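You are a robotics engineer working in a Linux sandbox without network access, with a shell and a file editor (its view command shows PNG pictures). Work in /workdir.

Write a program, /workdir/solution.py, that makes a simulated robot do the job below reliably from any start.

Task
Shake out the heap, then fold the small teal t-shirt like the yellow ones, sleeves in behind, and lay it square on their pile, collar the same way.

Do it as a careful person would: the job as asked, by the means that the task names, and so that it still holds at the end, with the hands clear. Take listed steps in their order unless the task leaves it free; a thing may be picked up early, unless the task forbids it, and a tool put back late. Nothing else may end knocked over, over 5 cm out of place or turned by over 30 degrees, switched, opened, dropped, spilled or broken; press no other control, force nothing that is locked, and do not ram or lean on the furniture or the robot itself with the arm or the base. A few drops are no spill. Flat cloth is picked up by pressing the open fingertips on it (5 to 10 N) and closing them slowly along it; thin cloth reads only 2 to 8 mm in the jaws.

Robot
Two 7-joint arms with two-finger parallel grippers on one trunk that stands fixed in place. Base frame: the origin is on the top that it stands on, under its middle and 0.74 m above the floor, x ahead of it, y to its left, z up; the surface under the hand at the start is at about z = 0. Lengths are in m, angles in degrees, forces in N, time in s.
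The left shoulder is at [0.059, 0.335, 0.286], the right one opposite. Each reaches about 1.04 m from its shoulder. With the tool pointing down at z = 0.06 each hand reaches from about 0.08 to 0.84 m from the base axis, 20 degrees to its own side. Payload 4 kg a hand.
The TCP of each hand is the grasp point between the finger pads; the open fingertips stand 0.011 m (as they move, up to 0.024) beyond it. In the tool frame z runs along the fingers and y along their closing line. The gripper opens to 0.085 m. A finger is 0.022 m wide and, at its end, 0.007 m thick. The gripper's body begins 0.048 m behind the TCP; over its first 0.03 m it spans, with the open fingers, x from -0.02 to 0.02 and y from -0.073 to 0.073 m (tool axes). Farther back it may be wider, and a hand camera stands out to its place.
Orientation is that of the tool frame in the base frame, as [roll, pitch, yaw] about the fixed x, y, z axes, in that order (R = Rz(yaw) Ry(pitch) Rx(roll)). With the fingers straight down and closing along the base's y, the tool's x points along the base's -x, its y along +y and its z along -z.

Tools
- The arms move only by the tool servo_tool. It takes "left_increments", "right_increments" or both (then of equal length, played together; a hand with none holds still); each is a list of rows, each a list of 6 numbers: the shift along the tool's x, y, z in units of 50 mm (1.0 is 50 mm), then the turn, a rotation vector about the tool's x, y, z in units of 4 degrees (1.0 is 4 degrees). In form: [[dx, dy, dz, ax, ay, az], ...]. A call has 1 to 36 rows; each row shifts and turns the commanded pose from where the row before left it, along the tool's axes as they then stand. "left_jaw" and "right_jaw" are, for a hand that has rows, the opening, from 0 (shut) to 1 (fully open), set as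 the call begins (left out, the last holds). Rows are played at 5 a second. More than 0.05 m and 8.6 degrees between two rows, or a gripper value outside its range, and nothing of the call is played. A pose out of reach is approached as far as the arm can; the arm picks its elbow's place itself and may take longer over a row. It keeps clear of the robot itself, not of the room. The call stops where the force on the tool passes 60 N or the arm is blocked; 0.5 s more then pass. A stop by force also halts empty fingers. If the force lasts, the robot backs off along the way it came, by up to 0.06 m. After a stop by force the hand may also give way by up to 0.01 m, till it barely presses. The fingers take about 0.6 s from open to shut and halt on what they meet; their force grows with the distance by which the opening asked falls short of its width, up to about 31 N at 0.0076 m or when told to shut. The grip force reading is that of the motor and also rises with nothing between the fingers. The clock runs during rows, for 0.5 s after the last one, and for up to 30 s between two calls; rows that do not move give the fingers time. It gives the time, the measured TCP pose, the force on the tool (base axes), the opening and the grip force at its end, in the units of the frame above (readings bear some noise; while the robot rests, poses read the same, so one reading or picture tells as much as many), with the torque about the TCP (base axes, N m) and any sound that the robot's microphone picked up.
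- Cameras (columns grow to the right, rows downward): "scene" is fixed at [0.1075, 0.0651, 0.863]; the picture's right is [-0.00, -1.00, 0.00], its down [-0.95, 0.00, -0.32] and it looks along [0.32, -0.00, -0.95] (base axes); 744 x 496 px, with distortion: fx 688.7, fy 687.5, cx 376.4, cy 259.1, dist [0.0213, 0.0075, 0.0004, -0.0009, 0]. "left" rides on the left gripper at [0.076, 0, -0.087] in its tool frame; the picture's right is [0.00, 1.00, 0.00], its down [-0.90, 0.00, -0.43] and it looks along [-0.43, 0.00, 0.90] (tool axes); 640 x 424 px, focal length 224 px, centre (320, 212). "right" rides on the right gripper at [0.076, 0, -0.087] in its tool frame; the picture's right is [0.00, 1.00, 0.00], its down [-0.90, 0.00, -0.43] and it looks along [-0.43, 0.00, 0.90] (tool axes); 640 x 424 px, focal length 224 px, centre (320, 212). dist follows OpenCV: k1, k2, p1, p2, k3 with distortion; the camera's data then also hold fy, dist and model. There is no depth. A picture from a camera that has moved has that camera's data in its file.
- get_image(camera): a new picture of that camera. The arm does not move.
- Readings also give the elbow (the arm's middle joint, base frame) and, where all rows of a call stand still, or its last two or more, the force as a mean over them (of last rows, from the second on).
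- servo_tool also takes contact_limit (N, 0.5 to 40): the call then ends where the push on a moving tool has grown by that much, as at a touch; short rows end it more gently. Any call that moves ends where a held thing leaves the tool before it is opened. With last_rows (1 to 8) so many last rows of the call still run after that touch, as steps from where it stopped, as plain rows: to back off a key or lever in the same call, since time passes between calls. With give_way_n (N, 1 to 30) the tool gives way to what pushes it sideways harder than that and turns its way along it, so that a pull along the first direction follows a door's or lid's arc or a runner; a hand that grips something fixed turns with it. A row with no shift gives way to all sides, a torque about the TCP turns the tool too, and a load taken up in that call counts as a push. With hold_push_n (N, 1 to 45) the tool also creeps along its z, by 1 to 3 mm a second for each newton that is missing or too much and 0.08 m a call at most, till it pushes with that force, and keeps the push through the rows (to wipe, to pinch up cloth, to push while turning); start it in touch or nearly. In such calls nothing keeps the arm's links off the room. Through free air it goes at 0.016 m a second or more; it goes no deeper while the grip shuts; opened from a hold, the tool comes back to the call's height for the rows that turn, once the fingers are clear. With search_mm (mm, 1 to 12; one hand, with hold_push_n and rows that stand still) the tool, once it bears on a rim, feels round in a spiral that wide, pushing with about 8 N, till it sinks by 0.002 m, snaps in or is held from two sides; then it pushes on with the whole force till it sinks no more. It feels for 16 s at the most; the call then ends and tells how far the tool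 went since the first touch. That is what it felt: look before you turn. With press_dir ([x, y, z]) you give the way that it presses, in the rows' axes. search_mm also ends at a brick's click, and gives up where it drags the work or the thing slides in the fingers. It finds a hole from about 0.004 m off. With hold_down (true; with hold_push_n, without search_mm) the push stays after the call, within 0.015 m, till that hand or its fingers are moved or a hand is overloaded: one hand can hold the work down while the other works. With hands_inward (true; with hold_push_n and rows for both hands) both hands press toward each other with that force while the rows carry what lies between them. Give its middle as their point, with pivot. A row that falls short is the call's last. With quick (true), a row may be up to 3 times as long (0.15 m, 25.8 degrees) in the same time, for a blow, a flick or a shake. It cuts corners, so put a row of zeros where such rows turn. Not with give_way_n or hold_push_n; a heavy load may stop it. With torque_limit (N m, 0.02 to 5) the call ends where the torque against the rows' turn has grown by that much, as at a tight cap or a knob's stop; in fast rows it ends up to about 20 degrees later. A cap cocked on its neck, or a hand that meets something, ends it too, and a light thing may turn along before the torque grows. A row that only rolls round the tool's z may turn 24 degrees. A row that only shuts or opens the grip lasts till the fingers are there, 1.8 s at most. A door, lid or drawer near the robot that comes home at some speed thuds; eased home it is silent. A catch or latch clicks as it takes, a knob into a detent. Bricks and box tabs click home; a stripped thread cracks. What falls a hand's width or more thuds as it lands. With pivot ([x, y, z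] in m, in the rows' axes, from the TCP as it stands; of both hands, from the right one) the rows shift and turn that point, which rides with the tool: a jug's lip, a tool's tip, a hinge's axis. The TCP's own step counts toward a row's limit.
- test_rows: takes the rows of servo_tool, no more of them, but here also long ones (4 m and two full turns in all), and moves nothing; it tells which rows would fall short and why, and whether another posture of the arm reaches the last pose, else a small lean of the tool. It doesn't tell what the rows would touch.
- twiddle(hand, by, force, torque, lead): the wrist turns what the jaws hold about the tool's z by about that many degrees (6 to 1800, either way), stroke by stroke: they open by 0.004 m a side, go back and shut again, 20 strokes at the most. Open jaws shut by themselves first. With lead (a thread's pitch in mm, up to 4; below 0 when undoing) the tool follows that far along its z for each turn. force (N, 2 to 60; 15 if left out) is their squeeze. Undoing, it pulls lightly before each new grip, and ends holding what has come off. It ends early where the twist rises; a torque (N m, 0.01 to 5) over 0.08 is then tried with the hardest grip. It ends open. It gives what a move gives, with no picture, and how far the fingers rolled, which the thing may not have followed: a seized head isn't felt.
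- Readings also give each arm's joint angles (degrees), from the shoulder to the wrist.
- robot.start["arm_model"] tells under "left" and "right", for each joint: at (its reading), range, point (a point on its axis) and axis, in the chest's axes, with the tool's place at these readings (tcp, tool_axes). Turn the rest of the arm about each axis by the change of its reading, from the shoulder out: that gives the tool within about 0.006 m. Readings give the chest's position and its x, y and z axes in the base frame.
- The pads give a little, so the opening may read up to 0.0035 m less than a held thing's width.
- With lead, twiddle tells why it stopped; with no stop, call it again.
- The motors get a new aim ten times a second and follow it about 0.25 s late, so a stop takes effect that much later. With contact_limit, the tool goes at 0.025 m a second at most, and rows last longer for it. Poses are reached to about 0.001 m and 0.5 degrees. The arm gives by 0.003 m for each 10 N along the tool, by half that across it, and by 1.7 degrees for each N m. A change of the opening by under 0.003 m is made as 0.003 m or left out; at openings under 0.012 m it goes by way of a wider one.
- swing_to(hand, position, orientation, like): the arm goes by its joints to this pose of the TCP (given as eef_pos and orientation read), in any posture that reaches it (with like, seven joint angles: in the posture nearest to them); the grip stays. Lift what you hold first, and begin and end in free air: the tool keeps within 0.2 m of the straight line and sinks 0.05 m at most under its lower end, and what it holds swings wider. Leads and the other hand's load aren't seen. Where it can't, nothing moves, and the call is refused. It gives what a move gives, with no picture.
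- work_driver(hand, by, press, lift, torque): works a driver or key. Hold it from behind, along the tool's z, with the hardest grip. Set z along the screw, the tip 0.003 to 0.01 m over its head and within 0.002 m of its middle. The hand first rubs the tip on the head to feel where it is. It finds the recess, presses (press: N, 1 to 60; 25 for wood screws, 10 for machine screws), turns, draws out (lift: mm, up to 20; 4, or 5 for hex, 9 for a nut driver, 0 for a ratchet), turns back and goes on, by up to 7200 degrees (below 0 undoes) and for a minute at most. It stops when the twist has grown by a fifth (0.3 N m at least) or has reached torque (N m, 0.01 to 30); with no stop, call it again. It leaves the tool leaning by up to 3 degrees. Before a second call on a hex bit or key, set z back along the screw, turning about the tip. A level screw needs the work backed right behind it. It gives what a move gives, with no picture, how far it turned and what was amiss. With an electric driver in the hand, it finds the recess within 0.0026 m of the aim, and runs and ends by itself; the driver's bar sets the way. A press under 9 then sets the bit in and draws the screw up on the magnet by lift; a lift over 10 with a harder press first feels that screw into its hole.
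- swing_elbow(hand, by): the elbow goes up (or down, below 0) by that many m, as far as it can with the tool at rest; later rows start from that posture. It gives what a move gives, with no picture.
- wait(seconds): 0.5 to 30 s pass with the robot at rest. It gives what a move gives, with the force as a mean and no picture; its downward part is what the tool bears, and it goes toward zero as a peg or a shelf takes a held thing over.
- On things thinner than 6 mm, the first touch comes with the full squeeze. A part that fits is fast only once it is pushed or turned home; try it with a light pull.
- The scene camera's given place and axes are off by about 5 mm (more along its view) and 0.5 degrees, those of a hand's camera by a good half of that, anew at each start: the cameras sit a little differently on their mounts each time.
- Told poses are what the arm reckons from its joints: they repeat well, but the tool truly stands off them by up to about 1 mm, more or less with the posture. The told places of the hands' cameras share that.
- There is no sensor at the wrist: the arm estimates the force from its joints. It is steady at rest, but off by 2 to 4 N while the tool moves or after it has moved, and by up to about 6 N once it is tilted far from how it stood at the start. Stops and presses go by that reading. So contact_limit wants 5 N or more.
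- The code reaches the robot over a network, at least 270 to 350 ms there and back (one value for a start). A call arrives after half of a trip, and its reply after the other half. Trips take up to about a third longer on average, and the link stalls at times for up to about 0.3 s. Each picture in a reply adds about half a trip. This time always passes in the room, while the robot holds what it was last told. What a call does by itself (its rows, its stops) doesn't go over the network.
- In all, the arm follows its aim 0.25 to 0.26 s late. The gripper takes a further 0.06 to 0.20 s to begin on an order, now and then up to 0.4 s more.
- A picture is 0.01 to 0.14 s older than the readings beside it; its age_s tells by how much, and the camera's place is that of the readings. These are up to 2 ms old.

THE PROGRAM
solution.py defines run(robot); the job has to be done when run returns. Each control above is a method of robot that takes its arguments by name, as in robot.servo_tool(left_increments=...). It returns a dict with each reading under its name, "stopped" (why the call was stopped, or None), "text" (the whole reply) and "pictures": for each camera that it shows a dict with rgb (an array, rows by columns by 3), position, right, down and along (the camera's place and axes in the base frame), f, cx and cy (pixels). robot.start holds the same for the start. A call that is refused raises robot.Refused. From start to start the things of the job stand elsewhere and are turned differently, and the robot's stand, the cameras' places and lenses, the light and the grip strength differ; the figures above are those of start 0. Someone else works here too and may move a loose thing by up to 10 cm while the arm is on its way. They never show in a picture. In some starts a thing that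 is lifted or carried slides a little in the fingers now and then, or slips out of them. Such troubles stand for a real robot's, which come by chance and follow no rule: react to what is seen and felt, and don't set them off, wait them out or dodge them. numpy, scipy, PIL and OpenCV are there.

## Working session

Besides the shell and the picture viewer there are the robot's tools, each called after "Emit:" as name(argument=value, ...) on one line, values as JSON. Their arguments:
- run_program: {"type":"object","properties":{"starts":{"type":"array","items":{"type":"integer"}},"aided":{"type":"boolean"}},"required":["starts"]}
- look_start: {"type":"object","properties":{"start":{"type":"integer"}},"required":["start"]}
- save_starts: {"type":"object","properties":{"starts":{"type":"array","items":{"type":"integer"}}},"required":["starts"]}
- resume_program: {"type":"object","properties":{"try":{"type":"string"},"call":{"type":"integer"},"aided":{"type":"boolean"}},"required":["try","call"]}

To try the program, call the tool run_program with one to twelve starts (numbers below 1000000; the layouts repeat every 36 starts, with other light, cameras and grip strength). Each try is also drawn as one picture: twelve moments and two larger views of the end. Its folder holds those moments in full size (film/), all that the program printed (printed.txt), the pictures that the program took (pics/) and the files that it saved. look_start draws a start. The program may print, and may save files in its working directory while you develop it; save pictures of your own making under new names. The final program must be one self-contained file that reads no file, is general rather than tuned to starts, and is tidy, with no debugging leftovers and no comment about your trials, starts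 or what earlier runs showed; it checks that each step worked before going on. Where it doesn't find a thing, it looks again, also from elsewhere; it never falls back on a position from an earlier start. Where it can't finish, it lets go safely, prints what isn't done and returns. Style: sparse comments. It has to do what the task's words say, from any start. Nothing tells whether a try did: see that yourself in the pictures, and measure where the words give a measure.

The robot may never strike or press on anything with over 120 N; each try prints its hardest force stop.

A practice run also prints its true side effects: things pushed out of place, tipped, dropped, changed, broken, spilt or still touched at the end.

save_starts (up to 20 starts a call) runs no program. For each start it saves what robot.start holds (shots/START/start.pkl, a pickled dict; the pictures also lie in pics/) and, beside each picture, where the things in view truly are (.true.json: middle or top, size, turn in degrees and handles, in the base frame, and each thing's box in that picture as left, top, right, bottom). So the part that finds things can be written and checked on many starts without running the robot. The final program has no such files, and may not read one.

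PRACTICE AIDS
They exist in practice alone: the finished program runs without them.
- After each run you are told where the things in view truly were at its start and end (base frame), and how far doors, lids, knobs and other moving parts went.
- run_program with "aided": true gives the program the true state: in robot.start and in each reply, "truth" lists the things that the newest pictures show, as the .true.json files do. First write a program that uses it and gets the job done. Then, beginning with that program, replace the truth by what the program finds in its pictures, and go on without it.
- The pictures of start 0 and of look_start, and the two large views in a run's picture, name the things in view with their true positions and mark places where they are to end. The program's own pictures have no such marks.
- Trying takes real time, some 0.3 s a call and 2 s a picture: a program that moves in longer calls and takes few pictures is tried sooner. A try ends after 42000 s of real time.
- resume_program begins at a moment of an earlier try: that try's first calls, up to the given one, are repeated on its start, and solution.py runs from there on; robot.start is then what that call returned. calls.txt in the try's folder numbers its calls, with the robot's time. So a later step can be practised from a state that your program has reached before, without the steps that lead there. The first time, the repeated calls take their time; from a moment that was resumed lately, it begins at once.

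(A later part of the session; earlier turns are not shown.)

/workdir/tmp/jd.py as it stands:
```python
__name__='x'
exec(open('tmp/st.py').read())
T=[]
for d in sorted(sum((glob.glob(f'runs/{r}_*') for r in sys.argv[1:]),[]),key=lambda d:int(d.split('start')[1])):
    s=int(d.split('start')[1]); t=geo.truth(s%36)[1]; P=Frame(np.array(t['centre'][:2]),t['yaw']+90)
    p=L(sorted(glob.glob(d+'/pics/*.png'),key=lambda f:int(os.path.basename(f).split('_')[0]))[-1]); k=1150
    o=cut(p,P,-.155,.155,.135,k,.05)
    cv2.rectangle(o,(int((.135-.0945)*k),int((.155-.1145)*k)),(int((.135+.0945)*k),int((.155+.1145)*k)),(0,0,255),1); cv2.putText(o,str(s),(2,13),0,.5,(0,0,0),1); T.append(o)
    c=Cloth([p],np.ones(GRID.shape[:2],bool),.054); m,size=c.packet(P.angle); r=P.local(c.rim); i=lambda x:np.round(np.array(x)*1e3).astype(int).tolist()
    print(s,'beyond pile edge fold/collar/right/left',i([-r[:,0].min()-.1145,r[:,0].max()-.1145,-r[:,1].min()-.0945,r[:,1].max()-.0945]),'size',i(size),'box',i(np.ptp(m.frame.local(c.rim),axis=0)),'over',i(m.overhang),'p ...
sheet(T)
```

```bash
cd /workdir && cat src/g_job.py | grep -v '^ *log(' | sed -n 260,520p
```

```text
        for hands in ORDERS:
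            cost, site = self.room.fold_site(hands[::way])
            plan = self.lifting(grips, hands, 0.48, 0.3, laying(site, 0.148 * way, HEM_HANG))
            plans.append((cost + plan.cost, plan))
        plan = min(plans, key=first)[1]
        self.lift(plan)
        self.spread(0.301)
        hands = plan.hands[::way]
        site = self.room.fold_site(hands)[1]
        self.lay(site, hands, self.span() / 2, HEM_HANG)
        self.look(site.world((BODY_LENGTH / 2, 0)))

    def open_out(self):
        """Shake the shirt out until its hem shows, then lay it flat. Gives its frame."""
        by_hem = 0
        for attempt in range(12):
            flaw, hem = self.cloth.hem()
            flat = self.cloth.match(SPREAD, hem.angle)
            leeway = 1 + 0.08 * attempt
            if flat.mean < 0.0038 * leeway and flat.worst < 0.0145 * leeway and not self.cloth.shows_print():
                return flat.frame
            try:
                if flaw > 1.3 or self.cloth.area < 0.06:
                    by_hem = 0
                    self.shake_out(self.far_pairs())
                elif by_hem < 2:
                    by_hem += 1
                    self.lay_by_hem(hem)
                else:
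                    by_hem = 0
                    sleeves = np.array([self.cloth.outermost(hem, (0.6, side), self.room.for_fingers) for side in (1, -1)])
                    self.shake_out([(-2, sleeves)] + self.far_pairs())
            except Trouble as trouble:
                self.recover(trouble)
        raise Trouble("the shirt would not lie flat")

    # folding

    def fold(self, holds, opening, trim=None):
        plan = best_plan(holds)
        keys = [leg[-1] for leg in plan.legs]
        self.grasp(keys[0], opening)
        ways = {hand: length(keys[2][hand][:2] - keys[0][hand][:2]) for hand in HANDS}
        arch, path = holds[1].z / ways[plan.hands[0]], []
        for angle in np.linspace(0, np.pi, max(9, int(max(ways.values()) / 0.022)))[1:]:
            weights = [max(np.cos(angle), 0), 1 - abs(np.cos(angle)), max(-np.cos(angle), 0)]
            path.append({hand: weights @ np.array([key[hand] for key in keys]) for hand in HANDS})
            for hand in HANDS:
                path[-1][hand][2] = holds[2].z * angle / np.pi + arch * ways[hand] * np.sin(angle)
        try:
            self.arms.move(*path)
            if trim:
                trim()
        except Trouble:
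            with suppress(Trouble):
                self.arms.move(*path[np.argmin([self.arms.distance(poses) for poses in path])::-1])
            self.let_go(unit(holds[0].a - holds[2].a))
            raise
        self.let_go(unit(holds[2].a - holds[0].a))

    def trim_crease(self, frame, side, wanted, sleeve, drop):
        """Draw the held flap on, as far as the hands' cameras show that its crease still lies too far out."""
        for gain, blind in ((1.5, 1), (2.4, 0.7), (2.4, 0), (2.0, 0)):
            goal, worst = {}, 0
            for hand, q in self.arms.at.items():
                u, picture = frame.local(q[:2])[0], self.arms.picture(hand)
                edge = crease(picture, frame, side, u)
                if len(edge) > 5:
                    excess = np.median(edge[:, 1] - np.interp(edge[:, 0], *wanted))
                    if u > BODY_LENGTH / 2:
                        # The raised sleeve hides its crease, so the way that the hand has come counts as well.
                        halfway = (sleeve + side * frame.local(np.array(picture["position"][:2]))[1]) / 2
                        excess = 0.57 * excess + 0.36 * (halfway + 0.007 - np.interp(u, *wanted))
                else:
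                    excess = blind * (0.008 + 0.015 * u)
                goal[hand] = q + pose(along(frame.angle - 90 * side) * np.clip(gain * excess, -0.012, 0.04), 0, 0)
                worst = max(worst, abs(excess))
            self.arms.move(goal, step=0.015)
            if worst < 0.005:
                break
        self.arms.move(shifted(self.arms.at, z=-drop))

    def fold_side(self, frame, side):
        """Fold one side in by its hem corner and its sleeve."""
        cloth = self.cloth
        v = cloth.edge(frame, side, 0.025) - INSET
        hem = (cloth.ends(frame, side * v)[0][0] + INSET, v)
        u = np.linspace(0.3, 0.35, 11)
        reach = np.minimum(cloth.edge(frame, side, u), cloth.edge(frame, side, u + 0.012)) - INSET
        free = sample(self.room.for_fingers, frame.world(np.c_[u, side * reach]))
        reach += np.clip(free + 0.004, np.minimum(0.155 - reach, 0), 0)
        best = (reach + 0.6 * u).argmax()
        places = np.linspace((u[best], reach[best]), (u[-1], min(reach[-1], 0.165)), 4)
        costs = [best_plan(side_fold(frame, side, hem, place)[:1]).cost for place in places]
        sleeve = places[np.argmin(costs + length(places - places[0]) * 800 / (1 + self.misses) ** 2)]
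        marks, creases = np.array([0.03, 0.24, 0.34]), np.array([0.0855, 0.092, 0.0905])
        if side < 0:
            opposite = np.median([cloth.edge(frame, 1, marks + step) for step in (-0.01, 0, 0.01)], 0)
            creases += 0.004 + np.clip(creases - opposite, -0.008, 0.008)
        creases += np.clip(0.7 * side * cloth.collar(frame), -0.005, 0.012) * marks / 0.4
        ends = (2 * creases[0] + 0.038 - hem[1], 2 * creases[2] + 0.068 - sleeve[1])
        self.fold(side_fold(frame, side, hem, sleeve, ends), 0.03,
                  lambda: self.trim_crease(frame, side, (marks, creases + 0.006), sleeve[1], 0.008 + 0.003 * side))

    def fold_up(self, frame):
        """Fold both sides with their sleeves onto the back, then the hem up to the shoulders."""
        stage = 0
        for _ in range(7):
            try:
                if stage < 2:
                    self.fold_side(frame, (1, -1)[stage])
                else:
                    frame, half, total = self.cloth.strip(frame)
                    self.fold(half_fold(frame, half, total), 0.04)
            except Trouble as trouble:
                print(f"Checking the fold: {trouble}.")
            if stage < 2:
                self.look(frame.world((BODY_LENGTH / 2, 0)))
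            else:
                self.look(frame.world((PACKET_MIDDLE, 0)), 0.45, 0.01)
            for stage in (stage + 1, stage):
                match = self.cloth.match(STAGES[stage], frame.angle)
                if match.mean < 0.008 and match.worst < 0.03 and (stage < 2 or match.overhang < 0.03):
                    break
            else:
                raise Trouble("a fold came out untidy")
            if stage == 3:
                return self.packet(frame.angle)
            frame = match.frame
        raise Trouble("the shirt could not be folded")

    # stacking

    def target(self):
        return Frame(self.room.pile.world(self.aim.origin), self.room.pile.angle + self.aim.angle)

    def take_packet(self, frame):
        """Take the packet by its fold, deep enough to hold the folded sides too. Gives the plan and the grip."""
        for deeper in (0, 0.006, 0.012):
            start, end = self.cloth.ends(frame, np.linspace(-0.07, 0.07, 29))
            left, right = (self.cloth.edge(frame, side, np.median(start) + 0.03) for side in (1, -1))
            fold = Frame(frame.world((np.median(start), (left - right) / 2 + 0.003)), frame.angle)
            grip = ((left + right) / 2 - 0.023, PACKET_BITE + deeper, end.max() - np.median(start))
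            plan = best_plan(off_table(fold, *grip[:2]) + onto_pile(self.target(), *grip), firm=PACKET_FIRM)
            poses = {hand: skimming(q) for hand, q in plan.legs[0][0].items()}
            with suppress(Trouble):
                self.grasp(poses, 0.058 + 2 * deeper, press=False)
                if min(self.arms.width(hand) for hand in HANDS) > 0.0046 - deeper / 6:
                    return plan, grip
                self.let_go(-along(frame.angle), 0.05)
            self.look(frame.origin, 0.45, 0.01)
            frame = self.packet(frame.angle)
        raise Trouble("the folded shirt could not be taken up")

    def packet(self, angle):
        match, size = self.cloth.packet(angle)
        flattened = size + 0.01
        if match.worst > 0.03 or match.overhang > 0.022 or np.abs(flattened - np.ptp(PILE_BOX, axis=0)).max() > 0.025:
            raise Trouble("the folded shirt is untidy")
        turn = np.clip(2 / 3 * wrap(angle - match.frame.angle), -2, 2)
        return Frame(match.frame.world((PACKET_MIDDLE, 0)), match.frame.angle + turn)

    def stack(self, frame):
        self.locate_pile(self.room.pile.origin)
        plan, (half, bite, size) = self.take_packet(frame)
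        self.arms.move(*sum(plan.legs[1:4], []))
        self.arms.raise_elbows()
        self.check_grip()
        self.pile_moved()
        # The thicker the grip, the more of the packet's length is gathered in it.
        bite += np.clip(5 * (np.mean([self.arms.width(hand) for hand in HANDS]) - 0.0069), -0.006, 0.006)
        self.carry(onto_pile(self.target(), half, bite, size), plan.hands, 0.02, firm=PACKET_FIRM)
        self.let_go(-along(self.room.pile.angle), 0.04)

    def pat_flat(self):
        """Pat the shirt down with the open fingertips, from its middle to the fold."""
        pile, options = self.room.pile, []
        places = pile.world(list(product((0.02, -0.015, -0.045, -0.072, -0.098), (0.016, -0.016))))
        for hand, turn, tilt in product(HANDS, (0, 180), (0, 15, -15)):
            yaw, lean = unwound(hand, pile.origin, pile.angle + turn), tilt * along(pile.angle)
            poses = [pose(place, PILE_TOP + z, yaw, lean) for place in places for z in (0.04, 0, 0, 0.04)]
            options.append((strain(posture(hand, poses)[0]).max() + abs(tilt) / 30, hand, poses))
        _, hand, poses = min(options, key=first)
        with suppress(Trouble):
            self.arms.travel({hand: poses[0] + pose((0, 0), 0.06, 0), OTHER[hand]: aside(OTHER[hand])}, FULL_OPENING)
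            self.arms.raise_elbows()
            self.arms.move(*[{hand: q} for q in poses], step=0.012)

    def inspect(self, leeway):
        """Check the shirt's shape and place on the pile; another attempt would aim off by part of the miss."""
        pile = self.room.pile
        cloth = self.look(pile.origin, 0.45, PILE_TOP + 0.012)
        match, rim = cloth.packet(pile.angle)[0], pile.local(cloth.rim)
        misses, turn = np.array([rim.min(0), rim.max(0)]) - PILE_BOX, wrap(match.frame.angle - pile.angle)
        if not cloth.shows_print() or match.overhang > 0.015 or match.worst > leeway:
            raise Trouble("it did not keep its shape")
        if cloth.flare(match.frame) > leeway + 0.004:
            raise Trouble("its halves do not cover each other")
        self.aim = Frame(self.aim.origin - np.clip(0.6 * misses.mean(0), -0.01, 0.01),
                         self.aim.angle - np.clip(0.5 * turn, -2, 2))
        collar, chest = cloth.collar(match.frame), match.frame.local(GRID[cloth.pattern].mean(0))[1]
        on_pile = pile.local(match.frame.world((BODY_LENGTH, collar)))[1]
        if max(abs(collar), abs(chest), abs(on_pile) - 0.005) > leeway:
            raise Trouble("its collar is not in the middle")
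        if np.abs([*misses, misses[1] - misses[0]]).max() > leeway or abs(turn) > 7:
            raise Trouble("its edges are off those of the pile")
        # A collar that hangs over sags, and looks shorter than it is.
        if (misses * [[-1, -1], [1.3, 1]]).max() > leeway - 0.002:
            raise Trouble("it hangs over the pile")

    def run(self):
        self.set_up()
        for leeway in LEEWAYS:
            try:
                self.stack(self.fold_up(self.open_out()))
                self.pat_flat()
                return self.inspect(leeway)
            except Trouble as trouble:
                if leeway == LEEWAYS[-1]:
                    raise
                self.recover(trouble)


def run(robot):
    job = Job(robot)
    try:
        job.run()
    except Exception as trouble:
        with suppress(Trouble):
            job.put_down()
        print(f"The teal shirt does not lie neatly folded on the pile: {trouble}.")
    with suppress(Trouble):
        job.arms.travel({hand: aside(hand) for hand in HANDS})
```

Emit:
run_program(starts=[1095,1046,1049,1052,1055,1058,1061,1064,1067,1070,1073,1076])

```text
start 1095: the program ran to its end; ended at 421 s after 201 calls; force stops 0; side effects: none; picture: runs/036_start1095/film.png
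truly, at the start (base frame, m): small teal t-shirt middle [0.373, -0.054, 0.031], its own corners (two of the hem, then the upper outer ends) [[0.381, -0.021, 0.008], [0.361, -0.038, 0.001], [0.269, -0.054, 0.001], [0.471, -0.087, 0.002]], the middle of its top edge [0.363, -0.099, 0.002], 21% lying open; folded yellow t-shirt middle [0.183, 0.158, 0.031], turned 150.0 degrees; folded yellow t-shirt middle [0.179, 0.159, 0.01], turned 148.0 degrees
truly, at the end (base frame, m): small teal t-shirt middle [0.18, 0.174, 0.054], its own corners (two of the hem, then the upper outer ends) [[0.188, 0.065, 0.049], [0.101, 0.119, 0.053], [0.124, 0.187, 0.061], [0.155, 0.157, 0.065]], the middle of its top edge [0.132, 0.073, 0.043], 28% lying open

start 1046: the program ran to its end; ended at 355 s after 170 calls; force stops 0; side effects: none; picture: runs/036_start1046/film.png
truly, at the start (base frame, m): small teal t-shirt middle [0.331, -0.052, 0.031], its own corners (two of the hem, then the upper outer ends) [[0.363, -0.063, 0.008], [0.347, -0.042, 0.001], [0.341, 0.051, 0.001], [0.289, -0.147, 0.002]], the middle of its top edge [0.287, -0.038, 0.002], 22% lying open; folded yellow t-shirt middle [0.499, 0.159, 0.031], turned 43.0 degrees; folded yellow t-shirt middle [0.508, 0.166, 0.01], turned 40.0 degrees
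truly, at the end (base frame, m): small teal t-shirt middle [0.51, 0.154, 0.054], its own corners (two of the hem, then the upper outer ends) [[0.433, 0.187, 0.048], [0.495, 0.232, 0.056], [0.537, 0.191, 0.063], [0.434, 0.179, 0.052]], the middle of its top edge [0.434, 0.249, 0.043], 29% lying open

start 1049: the program ran to its end; ended at 814 s after 385 calls; force stops 0; side effects: none; picture: runs/036_start1049/film.png
truly, at the start (base frame, m): small teal t-shirt middle [0.281, 0.01, 0.031], its own corners (two of the hem, then the upper outer ends) [[0.308, -0.009, 0.008], [0.299, 0.016, 0.001], [0.317, 0.107, 0.001], [0.215, -0.07, 0.002]], the middle of its top edge [0.241, 0.036, 0.002], 22% lying open; folded yellow t-shirt middle [0.493, 0.198, 0.031], turned 68.0 degrees; folded yellow t-shirt middle [0.497, 0.205, 0.01], turned 65.0 degrees
truly, at the end (base frame, m): small teal t-shirt middle [0.509, 0.194, 0.054], its own corners (two of the hem, then the upper outer ends) [[0.425, 0.181, 0.048], [0.472, 0.271, 0.044], [0.492, 0.253, 0.062], [0.42, 0.185, 0.048]], the middle of its top edge [0.395, 0.249, 0.043], 31% lying open
Going on from a fresh look: its halves do not cover each other.

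start 1052: the program ran to its end; ended at 380 s after 183 calls; force stops 0; side effects: none; picture: runs/036_start1052/film.png
truly, at the start (base frame, m): small teal t-shirt middle [0.35, -0.172, 0.031], its own corners (two of the hem, then the upper outer ends) [[0.377, -0.152, 0.008], [0.351, -0.152, 0.001], [0.27, -0.105, 0.001], [0.404, -0.26, 0.002]], the middle of its top edge [0.313, -0.2, 0.002], 21% lying open; folded yellow t-shirt middle [0.357, 0.133, 0.031], turned 74.0 degrees; folded yellow t-shirt middle [0.362, 0.141, 0.01], turned 71.0 degrees
truly, at the end (base frame, m): small teal t-shirt middle [0.358, 0.135, 0.053], its own corners (two of the hem, then the upper outer ends) [[0.286, 0.115, 0.047], [0.307, 0.2, 0.05], [0.334, 0.193, 0.06], [0.289, 0.101, 0.052]], the middle of its top edge [0.243, 0.177, 0.025], 30% lying open

start 1055: the program ran to its end; ended at 787 s after 354 calls; force stops 0; side effects: none; picture: runs/036_start1055/film.png
truly, at the start (base frame, m): small teal t-shirt middle [0.238, -0.154, 0.031], its own corners (two of the hem, then the upper outer ends) [[0.271, -0.144, 0.008], [0.245, -0.136, 0.001], [0.184, -0.066, 0.001], [0.261, -0.255, 0.002]], the middle of its top edge [0.194, -0.169, 0.002], 21% lying open; folded yellow t-shirt middle [0.295, 0.129, 0.031], turned 102.0 degrees; folded yellow t-shirt middle [0.293, 0.131, 0.01], turned 99.0 degrees
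truly, at the end (base frame, m): small teal t-shirt middle [0.31, 0.127, 0.053], its own corners (two of the hem, then the upper outer ends) [[0.219, 0.071, 0.048], [0.21, 0.166, 0.052], [0.262, 0.184, 0.052], [0.261, 0.116, 0.047]], the middle of its top edge [0.199, 0.092, 0.043], 29% lying open
Going on from a fresh look: its halves do not cover each other.

start 1058: the program ran to its end; ended at 343 s after 163 calls; force stops 0; side effects: none; picture: runs/036_start1058/film.png
truly, at the start (base frame, m): small teal t-shirt middle [0.305, 0.068, 0.031], its own corners (two of the hem, then the upper outer ends) [[0.338, 0.07, 0.008], [0.315, 0.084, 0.001], [0.272, 0.166, 0.001], [0.304, -0.036, 0.002]], the middle of its top edge [0.258, 0.063, 0.002], 21% lying open; folded yellow t-shirt middle [0.324, 0.389, 0.031], turned 86.0 degrees; folded yellow t-shirt middle [0.326, 0.401, 0.01], turned 83.0 degrees
truly, at the end (base frame, m): small teal t-shirt middle [0.336, 0.389, 0.055], its own corners (two of the hem, then the upper outer ends) [[0.247, 0.339, 0.043], [0.272, 0.435, 0.045], [0.296, 0.373, 0.06], [0.303, 0.402, 0.057]], the middle of its top edge [0.218, 0.396, 0.043], 30% lying open; folded yellow t-shirt middle [0.324, 0.389, 0.031], turned 86.0 degrees; folded yellow t-shirt middle [0.326, 0.401, 0.01], turned 83.0 degrees

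start 1061: the program ran to its end; ended at 346 s after 154 calls; force stops 0; side effects: none; picture: runs/036_start1061/film.png
truly, at the start (base frame, m): small teal t-shirt middle [0.347, 0.05, 0.031], its own corners (two of the hem, then the upper outer ends) [[0.371, 0.026, 0.008], [0.366, 0.052, 0.001], [0.4, 0.14, 0.001], [0.268, -0.017, 0.002]], the middle of its top edge [0.313, 0.082, 0.002], 21% lying open; folded yellow t-shirt middle [0.541, 0.316, 0.031], turned 49.0 degrees; folded yellow t-shirt middle [0.545, 0.321, 0.01], turned 46.0 degrees
truly, at the end (base frame, m): small teal t-shirt middle [0.547, 0.306, 0.055], its own corners (two of the hem, then the upper outer ends) [[0.457, 0.326, 0.047], [0.508, 0.395, 0.048], [0.564, 0.345, 0.065], [0.533, 0.297, 0.047]], the middle of its top edge [0.458, 0.382, 0.043], 28% lying open; folded yellow t-shirt middle [0.541, 0.316, 0.031], turned 49.0 degrees; folded yellow t-shirt middle [0.545, 0.321, 0.01], turned 46.0 degrees

start 1064: the program ran to its end; ended at 1180 s after 545 calls; force stops 0; side effects: none; picture: runs/036_start1064/film.png
truly, at the start (base frame, m): small teal t-shirt middle [0.371, 0.155, 0.031], its own corners (two of the hem, then the upper outer ends) [[0.4, 0.173, 0.008], [0.373, 0.174, 0.001], [0.296, 0.228, 0.001], [0.418, 0.063, 0.002]], the middle of its top edge [0.331, 0.13, 0.002], 22% lying open; folded yellow t-shirt middle [0.339, 0.44, 0.031], turned 119.0 degrees; folded yellow t-shirt middle [0.337, 0.452, 0.01], turned 117.0 degrees
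truly, at the end (base frame, m): small teal t-shirt middle [0.355, 0.452, 0.053], its own corners (two of the hem, then the upper outer ends) [[0.316, 0.37, 0.045], [0.275, 0.457, 0.052], [0.263, 0.493, 0.058], [0.341, 0.403, 0.048]], the middle of its top edge [0.252, 0.383, 0.043], 31% lying open; folded yellow t-shirt middle [0.34, 0.44, 0.031], turned 119.0 degrees; folded yellow t-shirt middle [0.337, 0.452, 0.01], turned 117.0 degrees
Going on from a fresh look: its collar is not in the middle.
Going on from a fresh look: its collar is not in the middle.

start 1067: the program ran to its end; ended at 341 s after 166 calls; force stops 0; side effects: none; picture: runs/036_start1067/film.png
truly, at the start (base frame, m): small teal t-shirt middle [0.445, 0.107, 0.031], its own corners (two of the hem, then the upper outer ends) [[0.474, 0.089, 0.008], [0.464, 0.113, 0.001], [0.477, 0.206, 0.001], [0.384, 0.023, 0.002]], the middle of its top edge [0.405, 0.131, 0.002], 21% lying open; folded yellow t-shirt middle [0.662, 0.299, 0.031], turned 64.0 degrees; folded yellow t-shirt middle [0.665, 0.304, 0.01], turned 62.0 degrees
truly, at the end (base frame, m): small teal t-shirt middle [0.669, 0.294, 0.054], its own corners (two of the hem, then the upper outer ends) [[0.559, 0.28, 0.048], [0.602, 0.374, 0.05], [0.677, 0.347, 0.057], [0.612, 0.324, 0.058]], the middle of its top edge [0.571, 0.351, 0.043], 28% lying open

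start 1070: the program ran to its end; ended at 335 s after 161 calls; force stops 0; side effects: none; picture: runs/036_start1070/film.png
truly, at the start (base frame, m): small teal t-shirt middle [0.318, -0.055, 0.031], its own corners (two of the hem, then the upper outer ends) [[0.344, -0.077, 0.008], [0.337, -0.051, 0.001], [0.365, 0.038, 0.001], [0.244, -0.127, 0.002]], the middle of its top edge [0.282, -0.024, 0.002], 21% lying open; folded yellow t-shirt middle [0.491, 0.213, 0.031], turned 37.0 degrees; folded yellow t-shirt middle [0.503, 0.221, 0.01], turned 34.0 degrees
truly, at the end (base frame, m): small teal t-shirt middle [0.505, 0.206, 0.055], its own corners (two of the hem, then the upper outer ends) [[0.393, 0.252, 0.047], [0.466, 0.295, 0.048], [0.543, 0.235, 0.057], [0.491, 0.226, 0.052]], the middle of its top edge [0.434, 0.297, 0.043], 27% lying open

start 1073: the program ran to its end; ended at 397 s after 175 calls; force stops 0; side effects: none; picture: runs/036_start1073/film.png
truly, at the start (base frame, m): small teal t-shirt middle [0.306, 0.288, 0.031], its own corners (two of the hem, then the upper outer ends) [[0.336, 0.303, 0.008], [0.31, 0.307, 0.001], [0.238, 0.367, 0.001], [0.344, 0.192, 0.002]], the middle of its top edge [0.264, 0.266, 0.002], 22% lying open; folded yellow t-shirt middle [0.305, 0.579, 0.031], turned 75.0 degrees; folded yellow t-shirt middle [0.309, 0.587, 0.01], turned 72.0 degrees
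truly, at the end (base frame, m): small teal t-shirt middle [0.316, 0.578, 0.054], its own corners (two of the hem, then the upper outer ends) [[0.247, 0.551, 0.043], [0.276, 0.622, 0.043], [0.262, 0.629, 0.054], [0.265, 0.6, 0.043]], the middle of its top edge [0.194, 0.62, 0.044], 31% lying open; folded yellow t-shirt middle [0.305, 0.579, 0.031], turned 75.0 degrees; folded yellow t-shirt middle [0.309, 0.587, 0.01], turned 72.0 degrees

start 1076: the program ran to its end; ended at 1831 s after 778 calls; force stops 2, the hardest at 91 N; side effects: tee pile was pushed out of place; tee pile was pushed out of place; picture: runs/036_start1076/film.png
truly, at the start (base frame, m): small teal t-shirt middle [0.216, -0.107, 0.031], its own corners (two of the hem, then the upper outer ends) [[0.244, -0.126, 0.008], [0.234, -0.102, 0.001], [0.251, -0.009, 0.001], [0.151, -0.188, 0.002]], the middle of its top edge [0.176, -0.082, 0.002], 22% lying open; folded yellow t-shirt middle [0.449, 0.114, 0.031], turned 64.0 degrees; folded yellow t-shirt middle [0.451, 0.119, 0.01], turned 61.0 degrees
truly, at the end (base frame, m): small teal t-shirt middle [0.6, 0.109, 0.046], its own corners (two of the hem, then the upper outer ends) [[0.469, 0.071, 0.052], [0.531, 0.186, 0.048], [0.564, 0.172, 0.054], [0.55, 0.076, 0.045]], the middle of its top edge [0.487, 0.131, 0.048], 28% lying open
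Going on from a fresh look: stopped in row 21 (left hand): the force on the tool passed its limit at 73 N (the readings are from after the stop); the commanded pose is now the measured one.
Going on from a fresh look: stopped in row 13 (left hand): the held thing left the tool; the commanded pose is now the measured one.
Going on from a fresh look: the shirt would not lie flat.
Checking the fold: the cloth is not in the fingers.
Going on from a fresh look: a fold came out untidy.
Going on from a fresh look: stopped in row 1 (right hand): the held thing left the tool; the commanded pose is now the measured one.
```

```bash
cd /workdir && cmp solution.py old/solution_036.py; python tmp/jd.py 036; python tmp/t24.py 036; ls runs/036_start1076 runs/036_start1076/film; ls runs/036_start1076/pics | wc -l
```

```text
1046 beyond pile edge fold/collar/right/left [6, -1, 5, -8] size [234, 182] box [234, 186] over 7 print -9 turn 0
1049 beyond pile edge fold/collar/right/left [12, -3, 4, 9] size [238, 194] box [238, 202] over 9 print -4 turn 0
1052 beyond pile edge fold/collar/right/left [2, 4, 9, -6] size [239, 184] box [238, 190] over 14 print -2 turn -3
1055 beyond pile edge fold/collar/right/left [3, -7, -5, 17] size [226, 191] box [226, 200] over 6 print 8 turn 3
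1058 beyond pile edge fold/collar/right/left [1, -4, 9, 8] size [225, 200] box [225, 206] over 4 print 3 turn 1
1061 beyond pile edge fold/collar/right/left [1, 1, -9, 9] size [230, 181] box [229, 189] over 8 print -4 turn 2
1064 beyond pile edge fold/collar/right/left [17, -12, 8, 10] size [235, 192] box [237, 197] over 5 print -1 turn 5
1067 beyond pile edge fold/collar/right/left [1, -9, -1, 6] size [223, 184] box [223, 193] over 10 print -6 turn -1
1070 beyond pile edge fold/collar/right/left [2, -11, 5, -5] size [223, 177] box [223, 185] over 7 print -5 turn 2
1073 beyond pile edge fold/collar/right/left [1, 12, 5, 4] size [242, 193] box [242, 198] over 7 print -5 turn -1
1076 beyond pile edge fold/collar/right/left [126, -126, 63, -42] size [217, 181] box [217, 189] over 6 print 8 turn 9
1095 beyond pile edge fold/collar/right/left [-2, -4, 10, -1] size [217, 190] box [218, 195] over 11 print -2 turn 3
036_start1046 edges [8, -2, 2, -5] size [234, 181] box [234, 186] out 9 collar -10 turn -1 ok
036_start1049 edges [14, -6, 6, 7] size [238, 194] box [238, 202] out 9 collar -10 turn -0 ok
036_start1052 edges [2, 5, 8, -5] size [239, 184] box [236, 192] out 14 collar 0 turn -4 ok
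036_start1055 edges [5, -8, -4, 15] size [226, 191] box [226, 200] out 6 collar 3 turn 2 ok
036_start1058 edges [3, -7, 9, 8] size [225, 199] box [225, 206] out 4 collar -3 turn 0 ok
036_start1061 edges [5, -3, -6, 6] size [230, 182] box [230, 189] out 9 collar -3 turn 0 ok
036_start1064 edges [13, -9, 4, 9] size [235, 192] box [233, 203] out 5 collar -7 turn 3 ok
036_start1067 edges [2, -9, 0, 6] size [223, 184] box [222, 195] out 10 collar -7 turn -2 ok
036_start1070 edges [7, -15, -1, -1] size [223, 177] box [221, 187] out 7 collar -5 turn 1 ok
036_start1073 edges [8, 4, 7, 2] size [242, 193] box [242, 198] out 7 collar -9 turn -2 ok
036_start1076 edges [162, -167, -31, 41] size [217, 181] box [224, 199] out 6 collar 9 turn 6 its collar is not in the middle
036_start1095 edges [3, -11, 8, -3] size [219, 190] box [221, 195] out 9 collar -2 turn 3 ok
runs/036_start1076:
calls.txt
film
film.png
pics
printed.txt
solution.py

runs/036_start1076/film:
00_0s.png
01_51s.png
02_163s.png
03_303s.png
04_455s.png
05_634s.png
06_863s.png
07_1010s.png
08_1151s.png
09_1314s.png
10_1679s.png
11_1831s.png
384
```

View /workdir/runs/036_start1076/film.png

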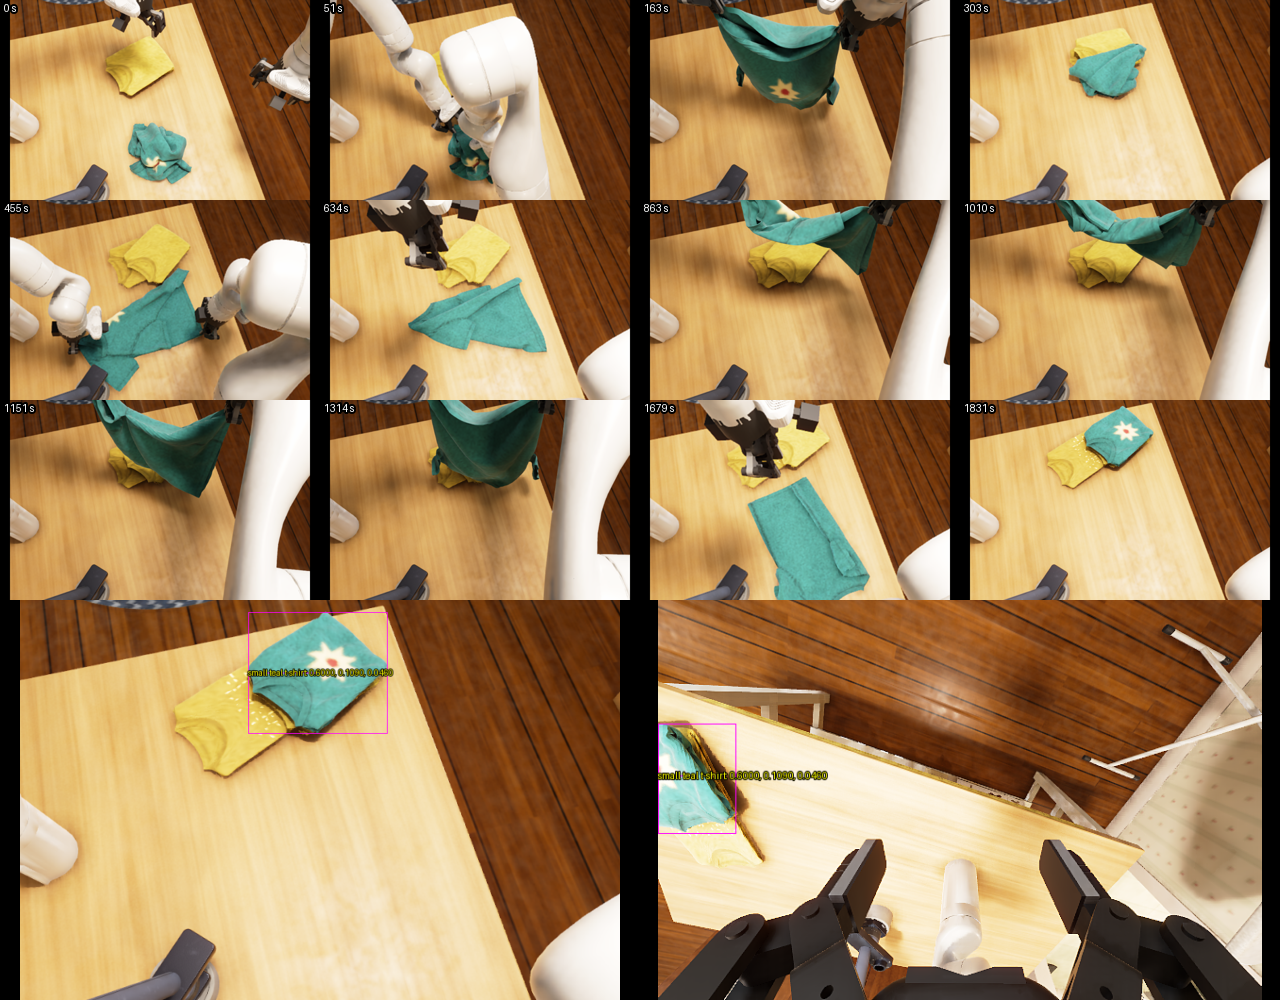

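```bash
cd /workdir && cat runs/036_start1076/printed.txt; sed -n 1,175p runs/036_start1076/calls.txt | cut -c1-200
```

```text
Going on from a fresh look: stopped in row 21 (left hand): the force on the tool passed its limit at 73 N (the readings are from after the stop); the commanded pose is now the measured one.
Going on from a fresh look: stopped in row 13 (left hand): the held thing left the tool; the commanded pose is now the measured one.
Going on from a fresh look: the shirt would not lie flat.
Checking the fold: the cloth is not in the fingers.
Going on from a fresh look: a fold came out untidy.
Going on from a fresh look: stopped in row 1 (right hand): the held thing left the tool; the commanded pose is now the measured one.
1 4.1 s servo_tool
2 4.5 s get_image
3 5.0 s get_image
4 5.7 s get_image
5 9.6 s servo_tool
6 10.0 s get_image
7 14.0 s servo_tool
8 14.4 s get_image
9 18.5 s servo_tool
10 18.9 s get_image
11 28.3 s servo_tool
12 30.0 s swing_to
13 32.0 s swing_to
14 33.6 s swing_to
15 35.0 s swing_to
16 40.0 s swing_to
17 41.8 s swing_to
18 43.6 s swing_to
19 45.3 s swing_to
20 46.6 s servo_tool
21 47.0 s get_image
22 47.6 s get_image
23 49.3 s servo_tool
24 50.5 s servo_tool
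25 52.8 s servo_tool
26 57.0 s servo_tool
27 57.3 s get_image
28 57.9 s get_image
29 58.4 s get_image
30 60.1 s servo_tool
31 61.1 s servo_tool
32 62.2 s servo_tool
33 63.3 s servo_tool
34 64.4 s servo_tool
35 65.4 s servo_tool
36 66.5 s servo_tool
37 67.6 s servo_tool
38 68.7 s servo_tool
39 69.8 s servo_tool
40 70.9 s servo_tool
41 72.0 s servo_tool
42 73.0 s servo_tool
43 74.2 s servo_tool
44 77.4 s servo_tool
45 83.7 s servo_tool
46 87.0 s servo_tool
47 90.6 s servo_tool
48 92.1 s servo_tool
49 94.0 s servo_tool
50 95.3 s servo_tool
51 99.4 s servo_tool
52 99.8 s get_image
53 103.4 s servo_tool
54 103.8 s get_image
55 137.3 s servo_tool
56 139.8 s swing_to
57 141.3 s swing_to
58 142.4 s swing_to
59 148.3 s swing_to
60 149.7 s swing_to
61 151.2 s swing_to
62 152.5 s servo_tool
63 152.9 s get_image
64 153.5 s get_image
65 154.9 s servo_tool
66 156.2 s servo_tool
67 157.7 s servo_tool
68 161.9 s servo_tool
69 162.3 s get_image
70 162.9 s get_image
71 163.5 s get_image
72 165.1 s servo_tool
73 166.5 s servo_tool
74 167.6 s servo_tool
75 186.3 s servo_tool
76 191.8 s servo_tool
77 199.2 s servo_tool
78 202.7 s servo_tool
79 204.6 s swing_to
80 206.6 s swing_to
81 208.4 s swing_to
82 212.6 s servo_tool
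83 217.1 s servo_tool
84 218.2 s servo_tool
85 220.8 s servo_tool
86 223.0 s servo_tool
87 227.2 s servo_tool
88 227.6 s get_image
89 252.0 s servo_tool
90 254.4 s swing_to
91 256.6 s swing_to
92 257.9 s servo_tool
93 258.2 s get_image
94 258.8 s get_image
95 261.0 s servo_tool
96 262.3 s servo_tool
97 268.2 s servo_tool
98 271.7 s servo_tool
99 280.3 s servo_tool
100 282.3 s swing_to
101 284.4 s swing_to
102 286.3 s swing_to
103 292.8 s servo_tool
104 295.0 s servo_tool
105 296.9 s servo_tool
106 298.9 s servo_tool
107 302.6 s servo_tool
108 303.0 s get_image
109 306.4 s servo_tool
110 306.8 s get_image
111 308.1 s servo_tool
112 310.7 s servo_tool
113 311.1 s get_image
114 321.3 s servo_tool
115 323.4 s servo_tool
116 323.7 s get_image
117 324.3 s get_image
118 325.9 s servo_tool
119 327.7 s servo_tool
120 330.2 s servo_tool
121 335.0 s servo_tool
122 335.4 s get_image
123 335.9 s get_image
124 336.5 s get_image
125 338.4 s servo_tool
126 339.4 s servo_tool
127 340.5 s servo_tool
128 341.7 s servo_tool
129 342.8 s servo_tool
130 343.9 s servo_tool
131 345.0 s servo_tool
132 346.1 s servo_tool
133 349.4 s servo_tool
134 356.0 s servo_tool
135 362.0 s servo_tool
136 364.2 s servo_tool
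137 366.1 s servo_tool
138 367.5 s servo_tool
139 371.0 s servo_tool
140 371.4 s get_image
141 382.1 s servo_tool
142 383.8 s swing_to
143 386.5 s swing_to
144 387.9 s servo_tool
145 388.3 s get_image
146 388.9 s get_image
147 390.6 s servo_tool
148 391.8 s servo_tool
149 397.8 s servo_tool
150 401.8 s servo_tool
151 404.8 s servo_tool
152 405.1 s get_image
153 405.7 s get_image
154 406.3 s get_image
155 408.2 s servo_tool
156 409.4 s servo_tool
157 410.5 s servo_tool
158 411.7 s servo_tool
159 413.5 s servo_tool
160 414.6 s servo_tool
161 415.6 s servo_tool
162 416.7 s servo_tool
163 420.4 s servo_tool
164 426.5 s servo_tool
165 432.2 s servo_tool
166 433.5 s servo_tool
167 435.4 s servo_tool
168 437.4 s servo_tool
169 440.8 s servo_tool
170 441.1 s get_image
171 444.6 s servo_tool
172 445.1 s get_image
173 452.6 s servo_tool
174 454.1 s servo_tool
175 454.4 s get_image
```

```bash
cd /workdir && ls runs/036_start1076/pics | grep png | tr '\n' ' '; cat tmp/st.py; ls tmp; cat src/dev.py
```

```text
000_left.png 000_right.png 000_scene.png 002_left.png 003_right.png 005_scene.png 007_left.png 010_right.png 012_right.png 027_left.png 028_right.png 035_left.png 036_right.png 037_scene.png 066_left.png 068_right.png 079_left.png 080_right.png 086_left.png 087_right.png 088_scene.png 109_left.png 115_left.png 116_right.png 133_left.png 135_left.png 138_left.png 142_left.png 143_right.png 148_left.png 149_right.png 150_scene.png 167_left.png 173_left.png 174_right.png 181_left.png 182_right.png 183_scene.png 200_left.png 202_left.png 205_left.png 206_right.png 212_left.png 213_right.png 214_scene.png 230_left.png 232_left.png 235_left.png 236_right.png 242_left.png 243_right.png 244_scene.png 260_left.png 262_right.png 267_left.png 268_right.png 274_left.png 275_right.png 276_scene.png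 292_left.png 294_right.png 299_left.png 300_right.png 306_left.png 307_right.png 308_scene.png 325_left.png 328_right.png 332_left.png 333_right.png 338_left.png 339_right.png 340_scene.png 355_left.png 357_left.png 363_left.png 364_right.png 369_left.png 370_right.png 371_scene.png 389_left.png 391_right.png 396_left.png 397_right.png 402_left.png 403_right.png 404_scene.png 419_left.png 421_right.png 424_left.png 427_right.png 432_left.png 433_right.png 438_left.png 439_right.png 440_scene.png 455_left.png 457_left.png 466_left.png 467_right.png 472_left.png 473_right.png 474_scene.png 488_left.png 490_right.png 495_left.png 496_right.png 502_left.png 503_right.png 504_scene.png 521_left.png 523_left.png 525_right.png 530_left.png 531_right.png 537_left.png 538_right.png 539_scene.png 556_left.png 560_left.png 561_right.png 567_left.png 568_right.png 569_scene.png 587_left.png 589_left.png 594_left.png 595_right.png 601_left.png 602_right.png 603_scene.png 613_right.png 615_left.png 623_left.png 624_right.png 630_left.png 631_right.png 633_left.png 634_right.png 636_left.png 637_right.png 644_right.png 648_left.png 649_right.png 656_right.png 659_left.png 664_left.png 665_right.png 674_left.png 677_left.png 678_right.png 683_left.png 684_right.png 685_scene.png 702_right.png 708_left.png 709_right.png 716_left.png 717_right.png 718_scene.png 728_left.png 730_left.png 736_left.png 737_right.png 742_left.png 743_right.png 745_left.png 746_right.png 748_left.png 749_right.png 757_left.png 759_left.png 762_left.png 763_right.png 768_left.png 769_right.png 771_left.png 772_right.png 774_left.png 775_right.png 782_left.png 786_left.png 787_right.png 798_left.png 800_left.png 802_right.png 806_left.png 807_right.png 813_left.png 814_right.png 815_scene.png 828_left.png exec(open('tmp/lib.py').read())
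import re
# st.py run px_per_m kinds(e.g. h2 3 R) starts
def fr(l):
    m=re.search(r'origin=array\((\[.*?\])\), angle=(?:np.float64\()?([-\d.e]+)',l); return Frame(np.array(eval(m[1])),float(m[2]))
def cut(p,f,u0,u1,hv,k,z):
    u,v=np.meshgrid(u1-np.arange(int((u1-u0)*k))/k,hv-np.arange(int(2*hv*k))/k,indexing='ij')
    w=f.world(np.dstack([u,v])); return colours(p,np.dstack([w,0*u+z]))[0].astype(np.uint8)[:,:,::-1].copy()
def tiles(d,k,kinds):
    T=[]; pics=[]; s=d.split('start')[1]; looks=[json.loads(l) for l in open(d+'/looks.jsonl')]
    for l in open(d+'/log.txt'):
        m=re.match(r"  look \w+ \['(.*?)'",l)
        if m: pics.append(m[1]); continue
        if l.startswith('pile'): pile=fr(l)
        kind='h' if l.startswith('hem') else l[6] if l.startswith('stage') else 'R' if l.startswith('RESULT') else None
        if not kind or kind not in kinds: continue
        p=L(d+'/pics/'+pics[-1])
        if kind in 'h01': o=cut(p,fr(l),-.03,.47,.25,k,.005)
        elif kind=='2': o=cut(p,fr(l),-.03,.47,.125,k,.005)
        elif kind=='3': o=cut(p,fr(l),.18,.47,.13,k,.01)
        else:
            ts=[t for x in looks for t in x['truth'] if 'yellow' in t['name'] and t['centre'][2]>.02]
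            if ts: pile=Frame(np.array(ts[-1]['centre'][:2]),ts[-1]['yaw']+90)
            o=cut(p,pile,-.145,.145,.13,k,.05)
            cv2.rectangle(o,(int((.13-.0945)*k),int((.145-.1145)*k)),(int((.13+.0945)*k),int((.145+.1145)*k)),(0,0,255),1)
        cv2.putText(o,f"{s}:{pics[-1][:3]}",(2,11),0,.38,(0,0,0),1); T.append(o)
    return T
def sheet(T,W=1900):
    rows=[[]]
    for t in T:
        if sum(x.shape[1] for x in rows[-1])+t.shape[1]>W: rows.append([])
        rows[-1].append(t)
    W=max(sum(x.shape[1] for x in r) for r in rows); R=[]
    for r in rows:
        h=max(x.shape[0] for x in r); a=np.hstack([np.pad(x,((0,h-x.shape[0]),(0,0),(0,0))) for x in r]); R.append(np.pad(a,((0,0),(0,W-a.shape[1]),(0,0))))
    cv2.imwrite('tmp/a.jpg',np.vstack(R))
if __name__=='__main__':
    ds=[f'runs/{sys.argv[1]}_start{s}' for s in sys.argv[4:]] or sorted(glob.glob(f'runs/{sys.argv[1]}_*'),key=lambda d:int(d.split('start')[1]))
    sheet(sum((tiles(d,float(sys.argv[2]),sys.argv[3]) for d in ds),[]))
C.pkl
D.pkl
K.pkl
R.pkl
a.jpg
a.py
b.jpg
brief.py
cr.py
cr2.py
dry.sh
e1.py
e2.py
ed.py
flat.pkl
geo.py
gw.py
hang.py
hs.py
hs_031_2047.txt
ins.py
jd.py
k.py
lib.py
lo.py
log.txt
m0.jpg
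m1.jpg
m2.jpg
m2.py
mont.py
nk.py
nk2.py
nk3.py
o.py
o1
o1.txt
o2
o2.txt
o3.txt
p.py
p1059.pkl
pe.py
pl.py
pm.py
prof.py
reg.py
room0.pkl
room1.pkl
room10.pkl
room11.pkl
room12.pkl
room13.pkl
room14.pkl
room15.pkl
room16.pkl
room17.pkl
room18.pkl
room19.pkl
room2.pkl
room20.pkl
room21.pkl
room22.pkl
room23.pkl
room25.pkl
room26.pkl
room27.pkl
room28.pkl
room29.pkl
room3.pkl
room30.pkl
room31.pkl
room32.pkl
room33.pkl
room34.pkl
room35.pkl
room4.pkl
room5.pkl
room6.pkl
room7.pkl
room8.pkl
room9.pkl
rows.py
st.py
sv.py
t1.py
t10.py
t11.py
t12.py
t13.py
t14.py
t15.py
t16.py
t17.py
t18.py
t18b.py
t19.py
t2.py
t20.py
t21.py
t22.py
t23.py
t24.py
t25.py
t26.py
t27.py
t28.py
t29.py
t3.py
t30.py
t31.py
t32.py
t33.py
t34.py
t4.py
t5.py
t6.py
t7.py
t8.py
t9.py
tc.py
tens.py
tile.py
top.py
un.py
un2.py
un3.py
wd.py
# ---- dev
import os, re, builtins, time, pickle, json
_LOG = open("log.txt", "w")
def log(*a):
    builtins.print(*[np.round(x,3).tolist() if isinstance(x,(np.ndarray,np.floating,float)) else x for x in a], file=_LOG, flush=True)
def print(*a, **k):
    log("PRINT",*a)
def variant():
    return int(re.search(r"start(\d+)", os.getcwd()).group(1)) // 36
_play, _picture = Arms.play, Arms.picture
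def _play2(s, path, jaw=None, **o):
    t0=time.time()
    try: _play(s,path,jaw,**o)
    finally:
        r=s.reply
        log("  servo",len(path),"jaw" if jaw is not None else "",jaw if jaw is not None else "","t",r["time_s"],"real %.0f"%(time.time()-t0),r["stopped"] or "",*[f'{h[0]}:{np.round(s.at[h][:3],3).tolist()}{np.round(s.at[h][3:]).astype(int).tolist()} F{r[h+"_contact_force"]} w{r[h+"_width"]} g{r[h+"_grip_force"]}'.replace(", ",",") for h in HANDS],*[l for l in r["text"].split("\n") if not l.startswith(("left_","right_","chest","time_s")) and "joints allow" not in l and "truth" not in l[:10]])
def _picture2(s,camera):
    rep=s.robot.get_image(camera=camera)
    s.truth=rep.get("truth",[])
    fs=sorted(f for f in os.listdir("pics") if f.endswith(".png")) if os.path.isdir("pics") else []
    log("  look",camera,fs[-1:] ,[(t["own_corners"],t["neck"],t["lies_open"],t["top_z"]) for t in s.truth if "teal" in t["name"]])
    with open("looks.jsonl","a") as f: f.write(json.dumps(dict(camera=camera,file=fs[-1:],t=s.reply["time_s"],truth=s.truth,at={h:s.at[h].tolist() for h in HANDS},joints={h:s.reply[h+"_joint angles"] for h in HANDS}))+"\n")
    p=rep["pictures"][camera]
    if fs:
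        os.makedirs("kept",exist_ok=True)
        pickle.dump({**p,"rgb":cv2.imencode(".jpg",np.asarray(p["rgb"],np.uint8),[1,95,cv2.IMWRITE_JPEG_SAMPLING_FACTOR,cv2.IMWRITE_JPEG_SAMPLING_FACTOR_444])[1]},open("kept/"+fs[-1][:-4]+".pkl","wb"))
    return p
Arms.play, Arms.picture = _play2, _picture2
def side_views(job):
    pile=job.room.pile; opts=[]
    for h,d,fl,r in product(HANDS,(90,-90,70,-70,110,-110),(90,-90),(.2,.16)):
        a=pile.angle+d; xy=pile.origin-along(a)*r-along(a+fl)*.076
        q=pose(xy,.05,unwound(h,xy,a+fl),along(a)*62)
        opts.append((strain(posture(h,[q,q+pose((0,0),.13,0)])[0]).sum()+abs(abs(d)-90)/10+(.2-r)*10,h,q))
    c,h,q=min(opts,key=first)
    with suppress(Trouble):
        job.arms.travel({h:q+pose((0,0),.13,0),OTHER[h]:aside(OTHER[h])}); job.arms.raise_elbows(); job.arms.move({h:q}); job.arms.picture(h); job.arms.rise()
        return "SIDEVIEW"
```

```bash
cd /workdir && cat tmp/lib.py; cat tmp/mont.py; python - <<'E'
import cv2,numpy as np
d='runs/036_start1076/pics/'
n='066_left 068_right 079_left 080_right 086_left 087_right 088_scene 109_left 115_left 116_right 133_left 135_left 138_left 142_left 143_right 150_scene 167_left 173_left 174_right 183_scene'.split()
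T=[]
for x in n:
    a=cv2.resize(cv2.imread(d+x+'.png'),(480,318)); cv2.putText(a,x,(3,16),0,.55,(0,0,255),2); T.append(a)
cv2.imwrite('tmp/a.jpg',np.vstack([np.hstack(T[i:i+4]) for i in range(0,20,4)]))
E
cat runs/036_start1076/pics/086_left.json
```

```text
import sys,glob,time,json,pickle; sys.path.insert(0,'/workdir/tmp')
import geo,os
exec(''.join(open(f).read() for f in sorted(glob.glob('/workdir/src/[a-w]_*.py'))))
def L(f):
    k=f.replace('/pics/','/kept/')[:-4]+'.pkl'
    if os.path.exists(k):
        p=pickle.load(open(k,'rb')); p['rgb']=cv2.imdecode(p['rgb'],1)
    else: p=geo.load(f)
    for k in ('position','right','down','along'): p[k]=np.array(p[k])
    return p
def log(*a): print(*[np.round(x,3).tolist() if isinstance(x,(np.ndarray,np.floating,float)) else x for x in a],end=' ')
import pickle,json,numpy as np,cv2
for g in range(3):
    ims=[]
    for s in range(g*12,g*12+12):
        d=pickle.load(open(f'shots/{s}/start.pkl','rb'))
        im=d['pictures']['scene']['rgb'][:,:,::-1].copy()
        cv2.putText(im,str(s),(10,40),0,1.2,(255,255,255),2)
        ims.append(cv2.resize(im,(620,413)))
        t=json.load(open(f'shots/{s}/pics/000_scene.true.json'))['things']
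        p=d['pictures']['scene']
        print(s,im.shape,p['position'],p['along'],p['f'])
        for x in t: print('   ',x['name'],x['centre'],x.get('size'),x.get('yaw'),x.get('top_z'),x.get('lies_open'),x.get('foot_top_z'))
    cv2.imwrite(f'tmp/m{g}.jpg',np.vstack([np.hstack(ims[i*3:i*3+3]) for i in range(4)]))
{"position": [0.32, 0.0605, 0.6019], "right": [-0.9398, -0.3419, 0.0005], "down": [-0.3293, 0.9054, 0.2683], "along": [-0.0922, 0.252, -0.9634], "f": 223.9, "cx": 320.0, "cy": 212.0, "age_s": 0.086}
```

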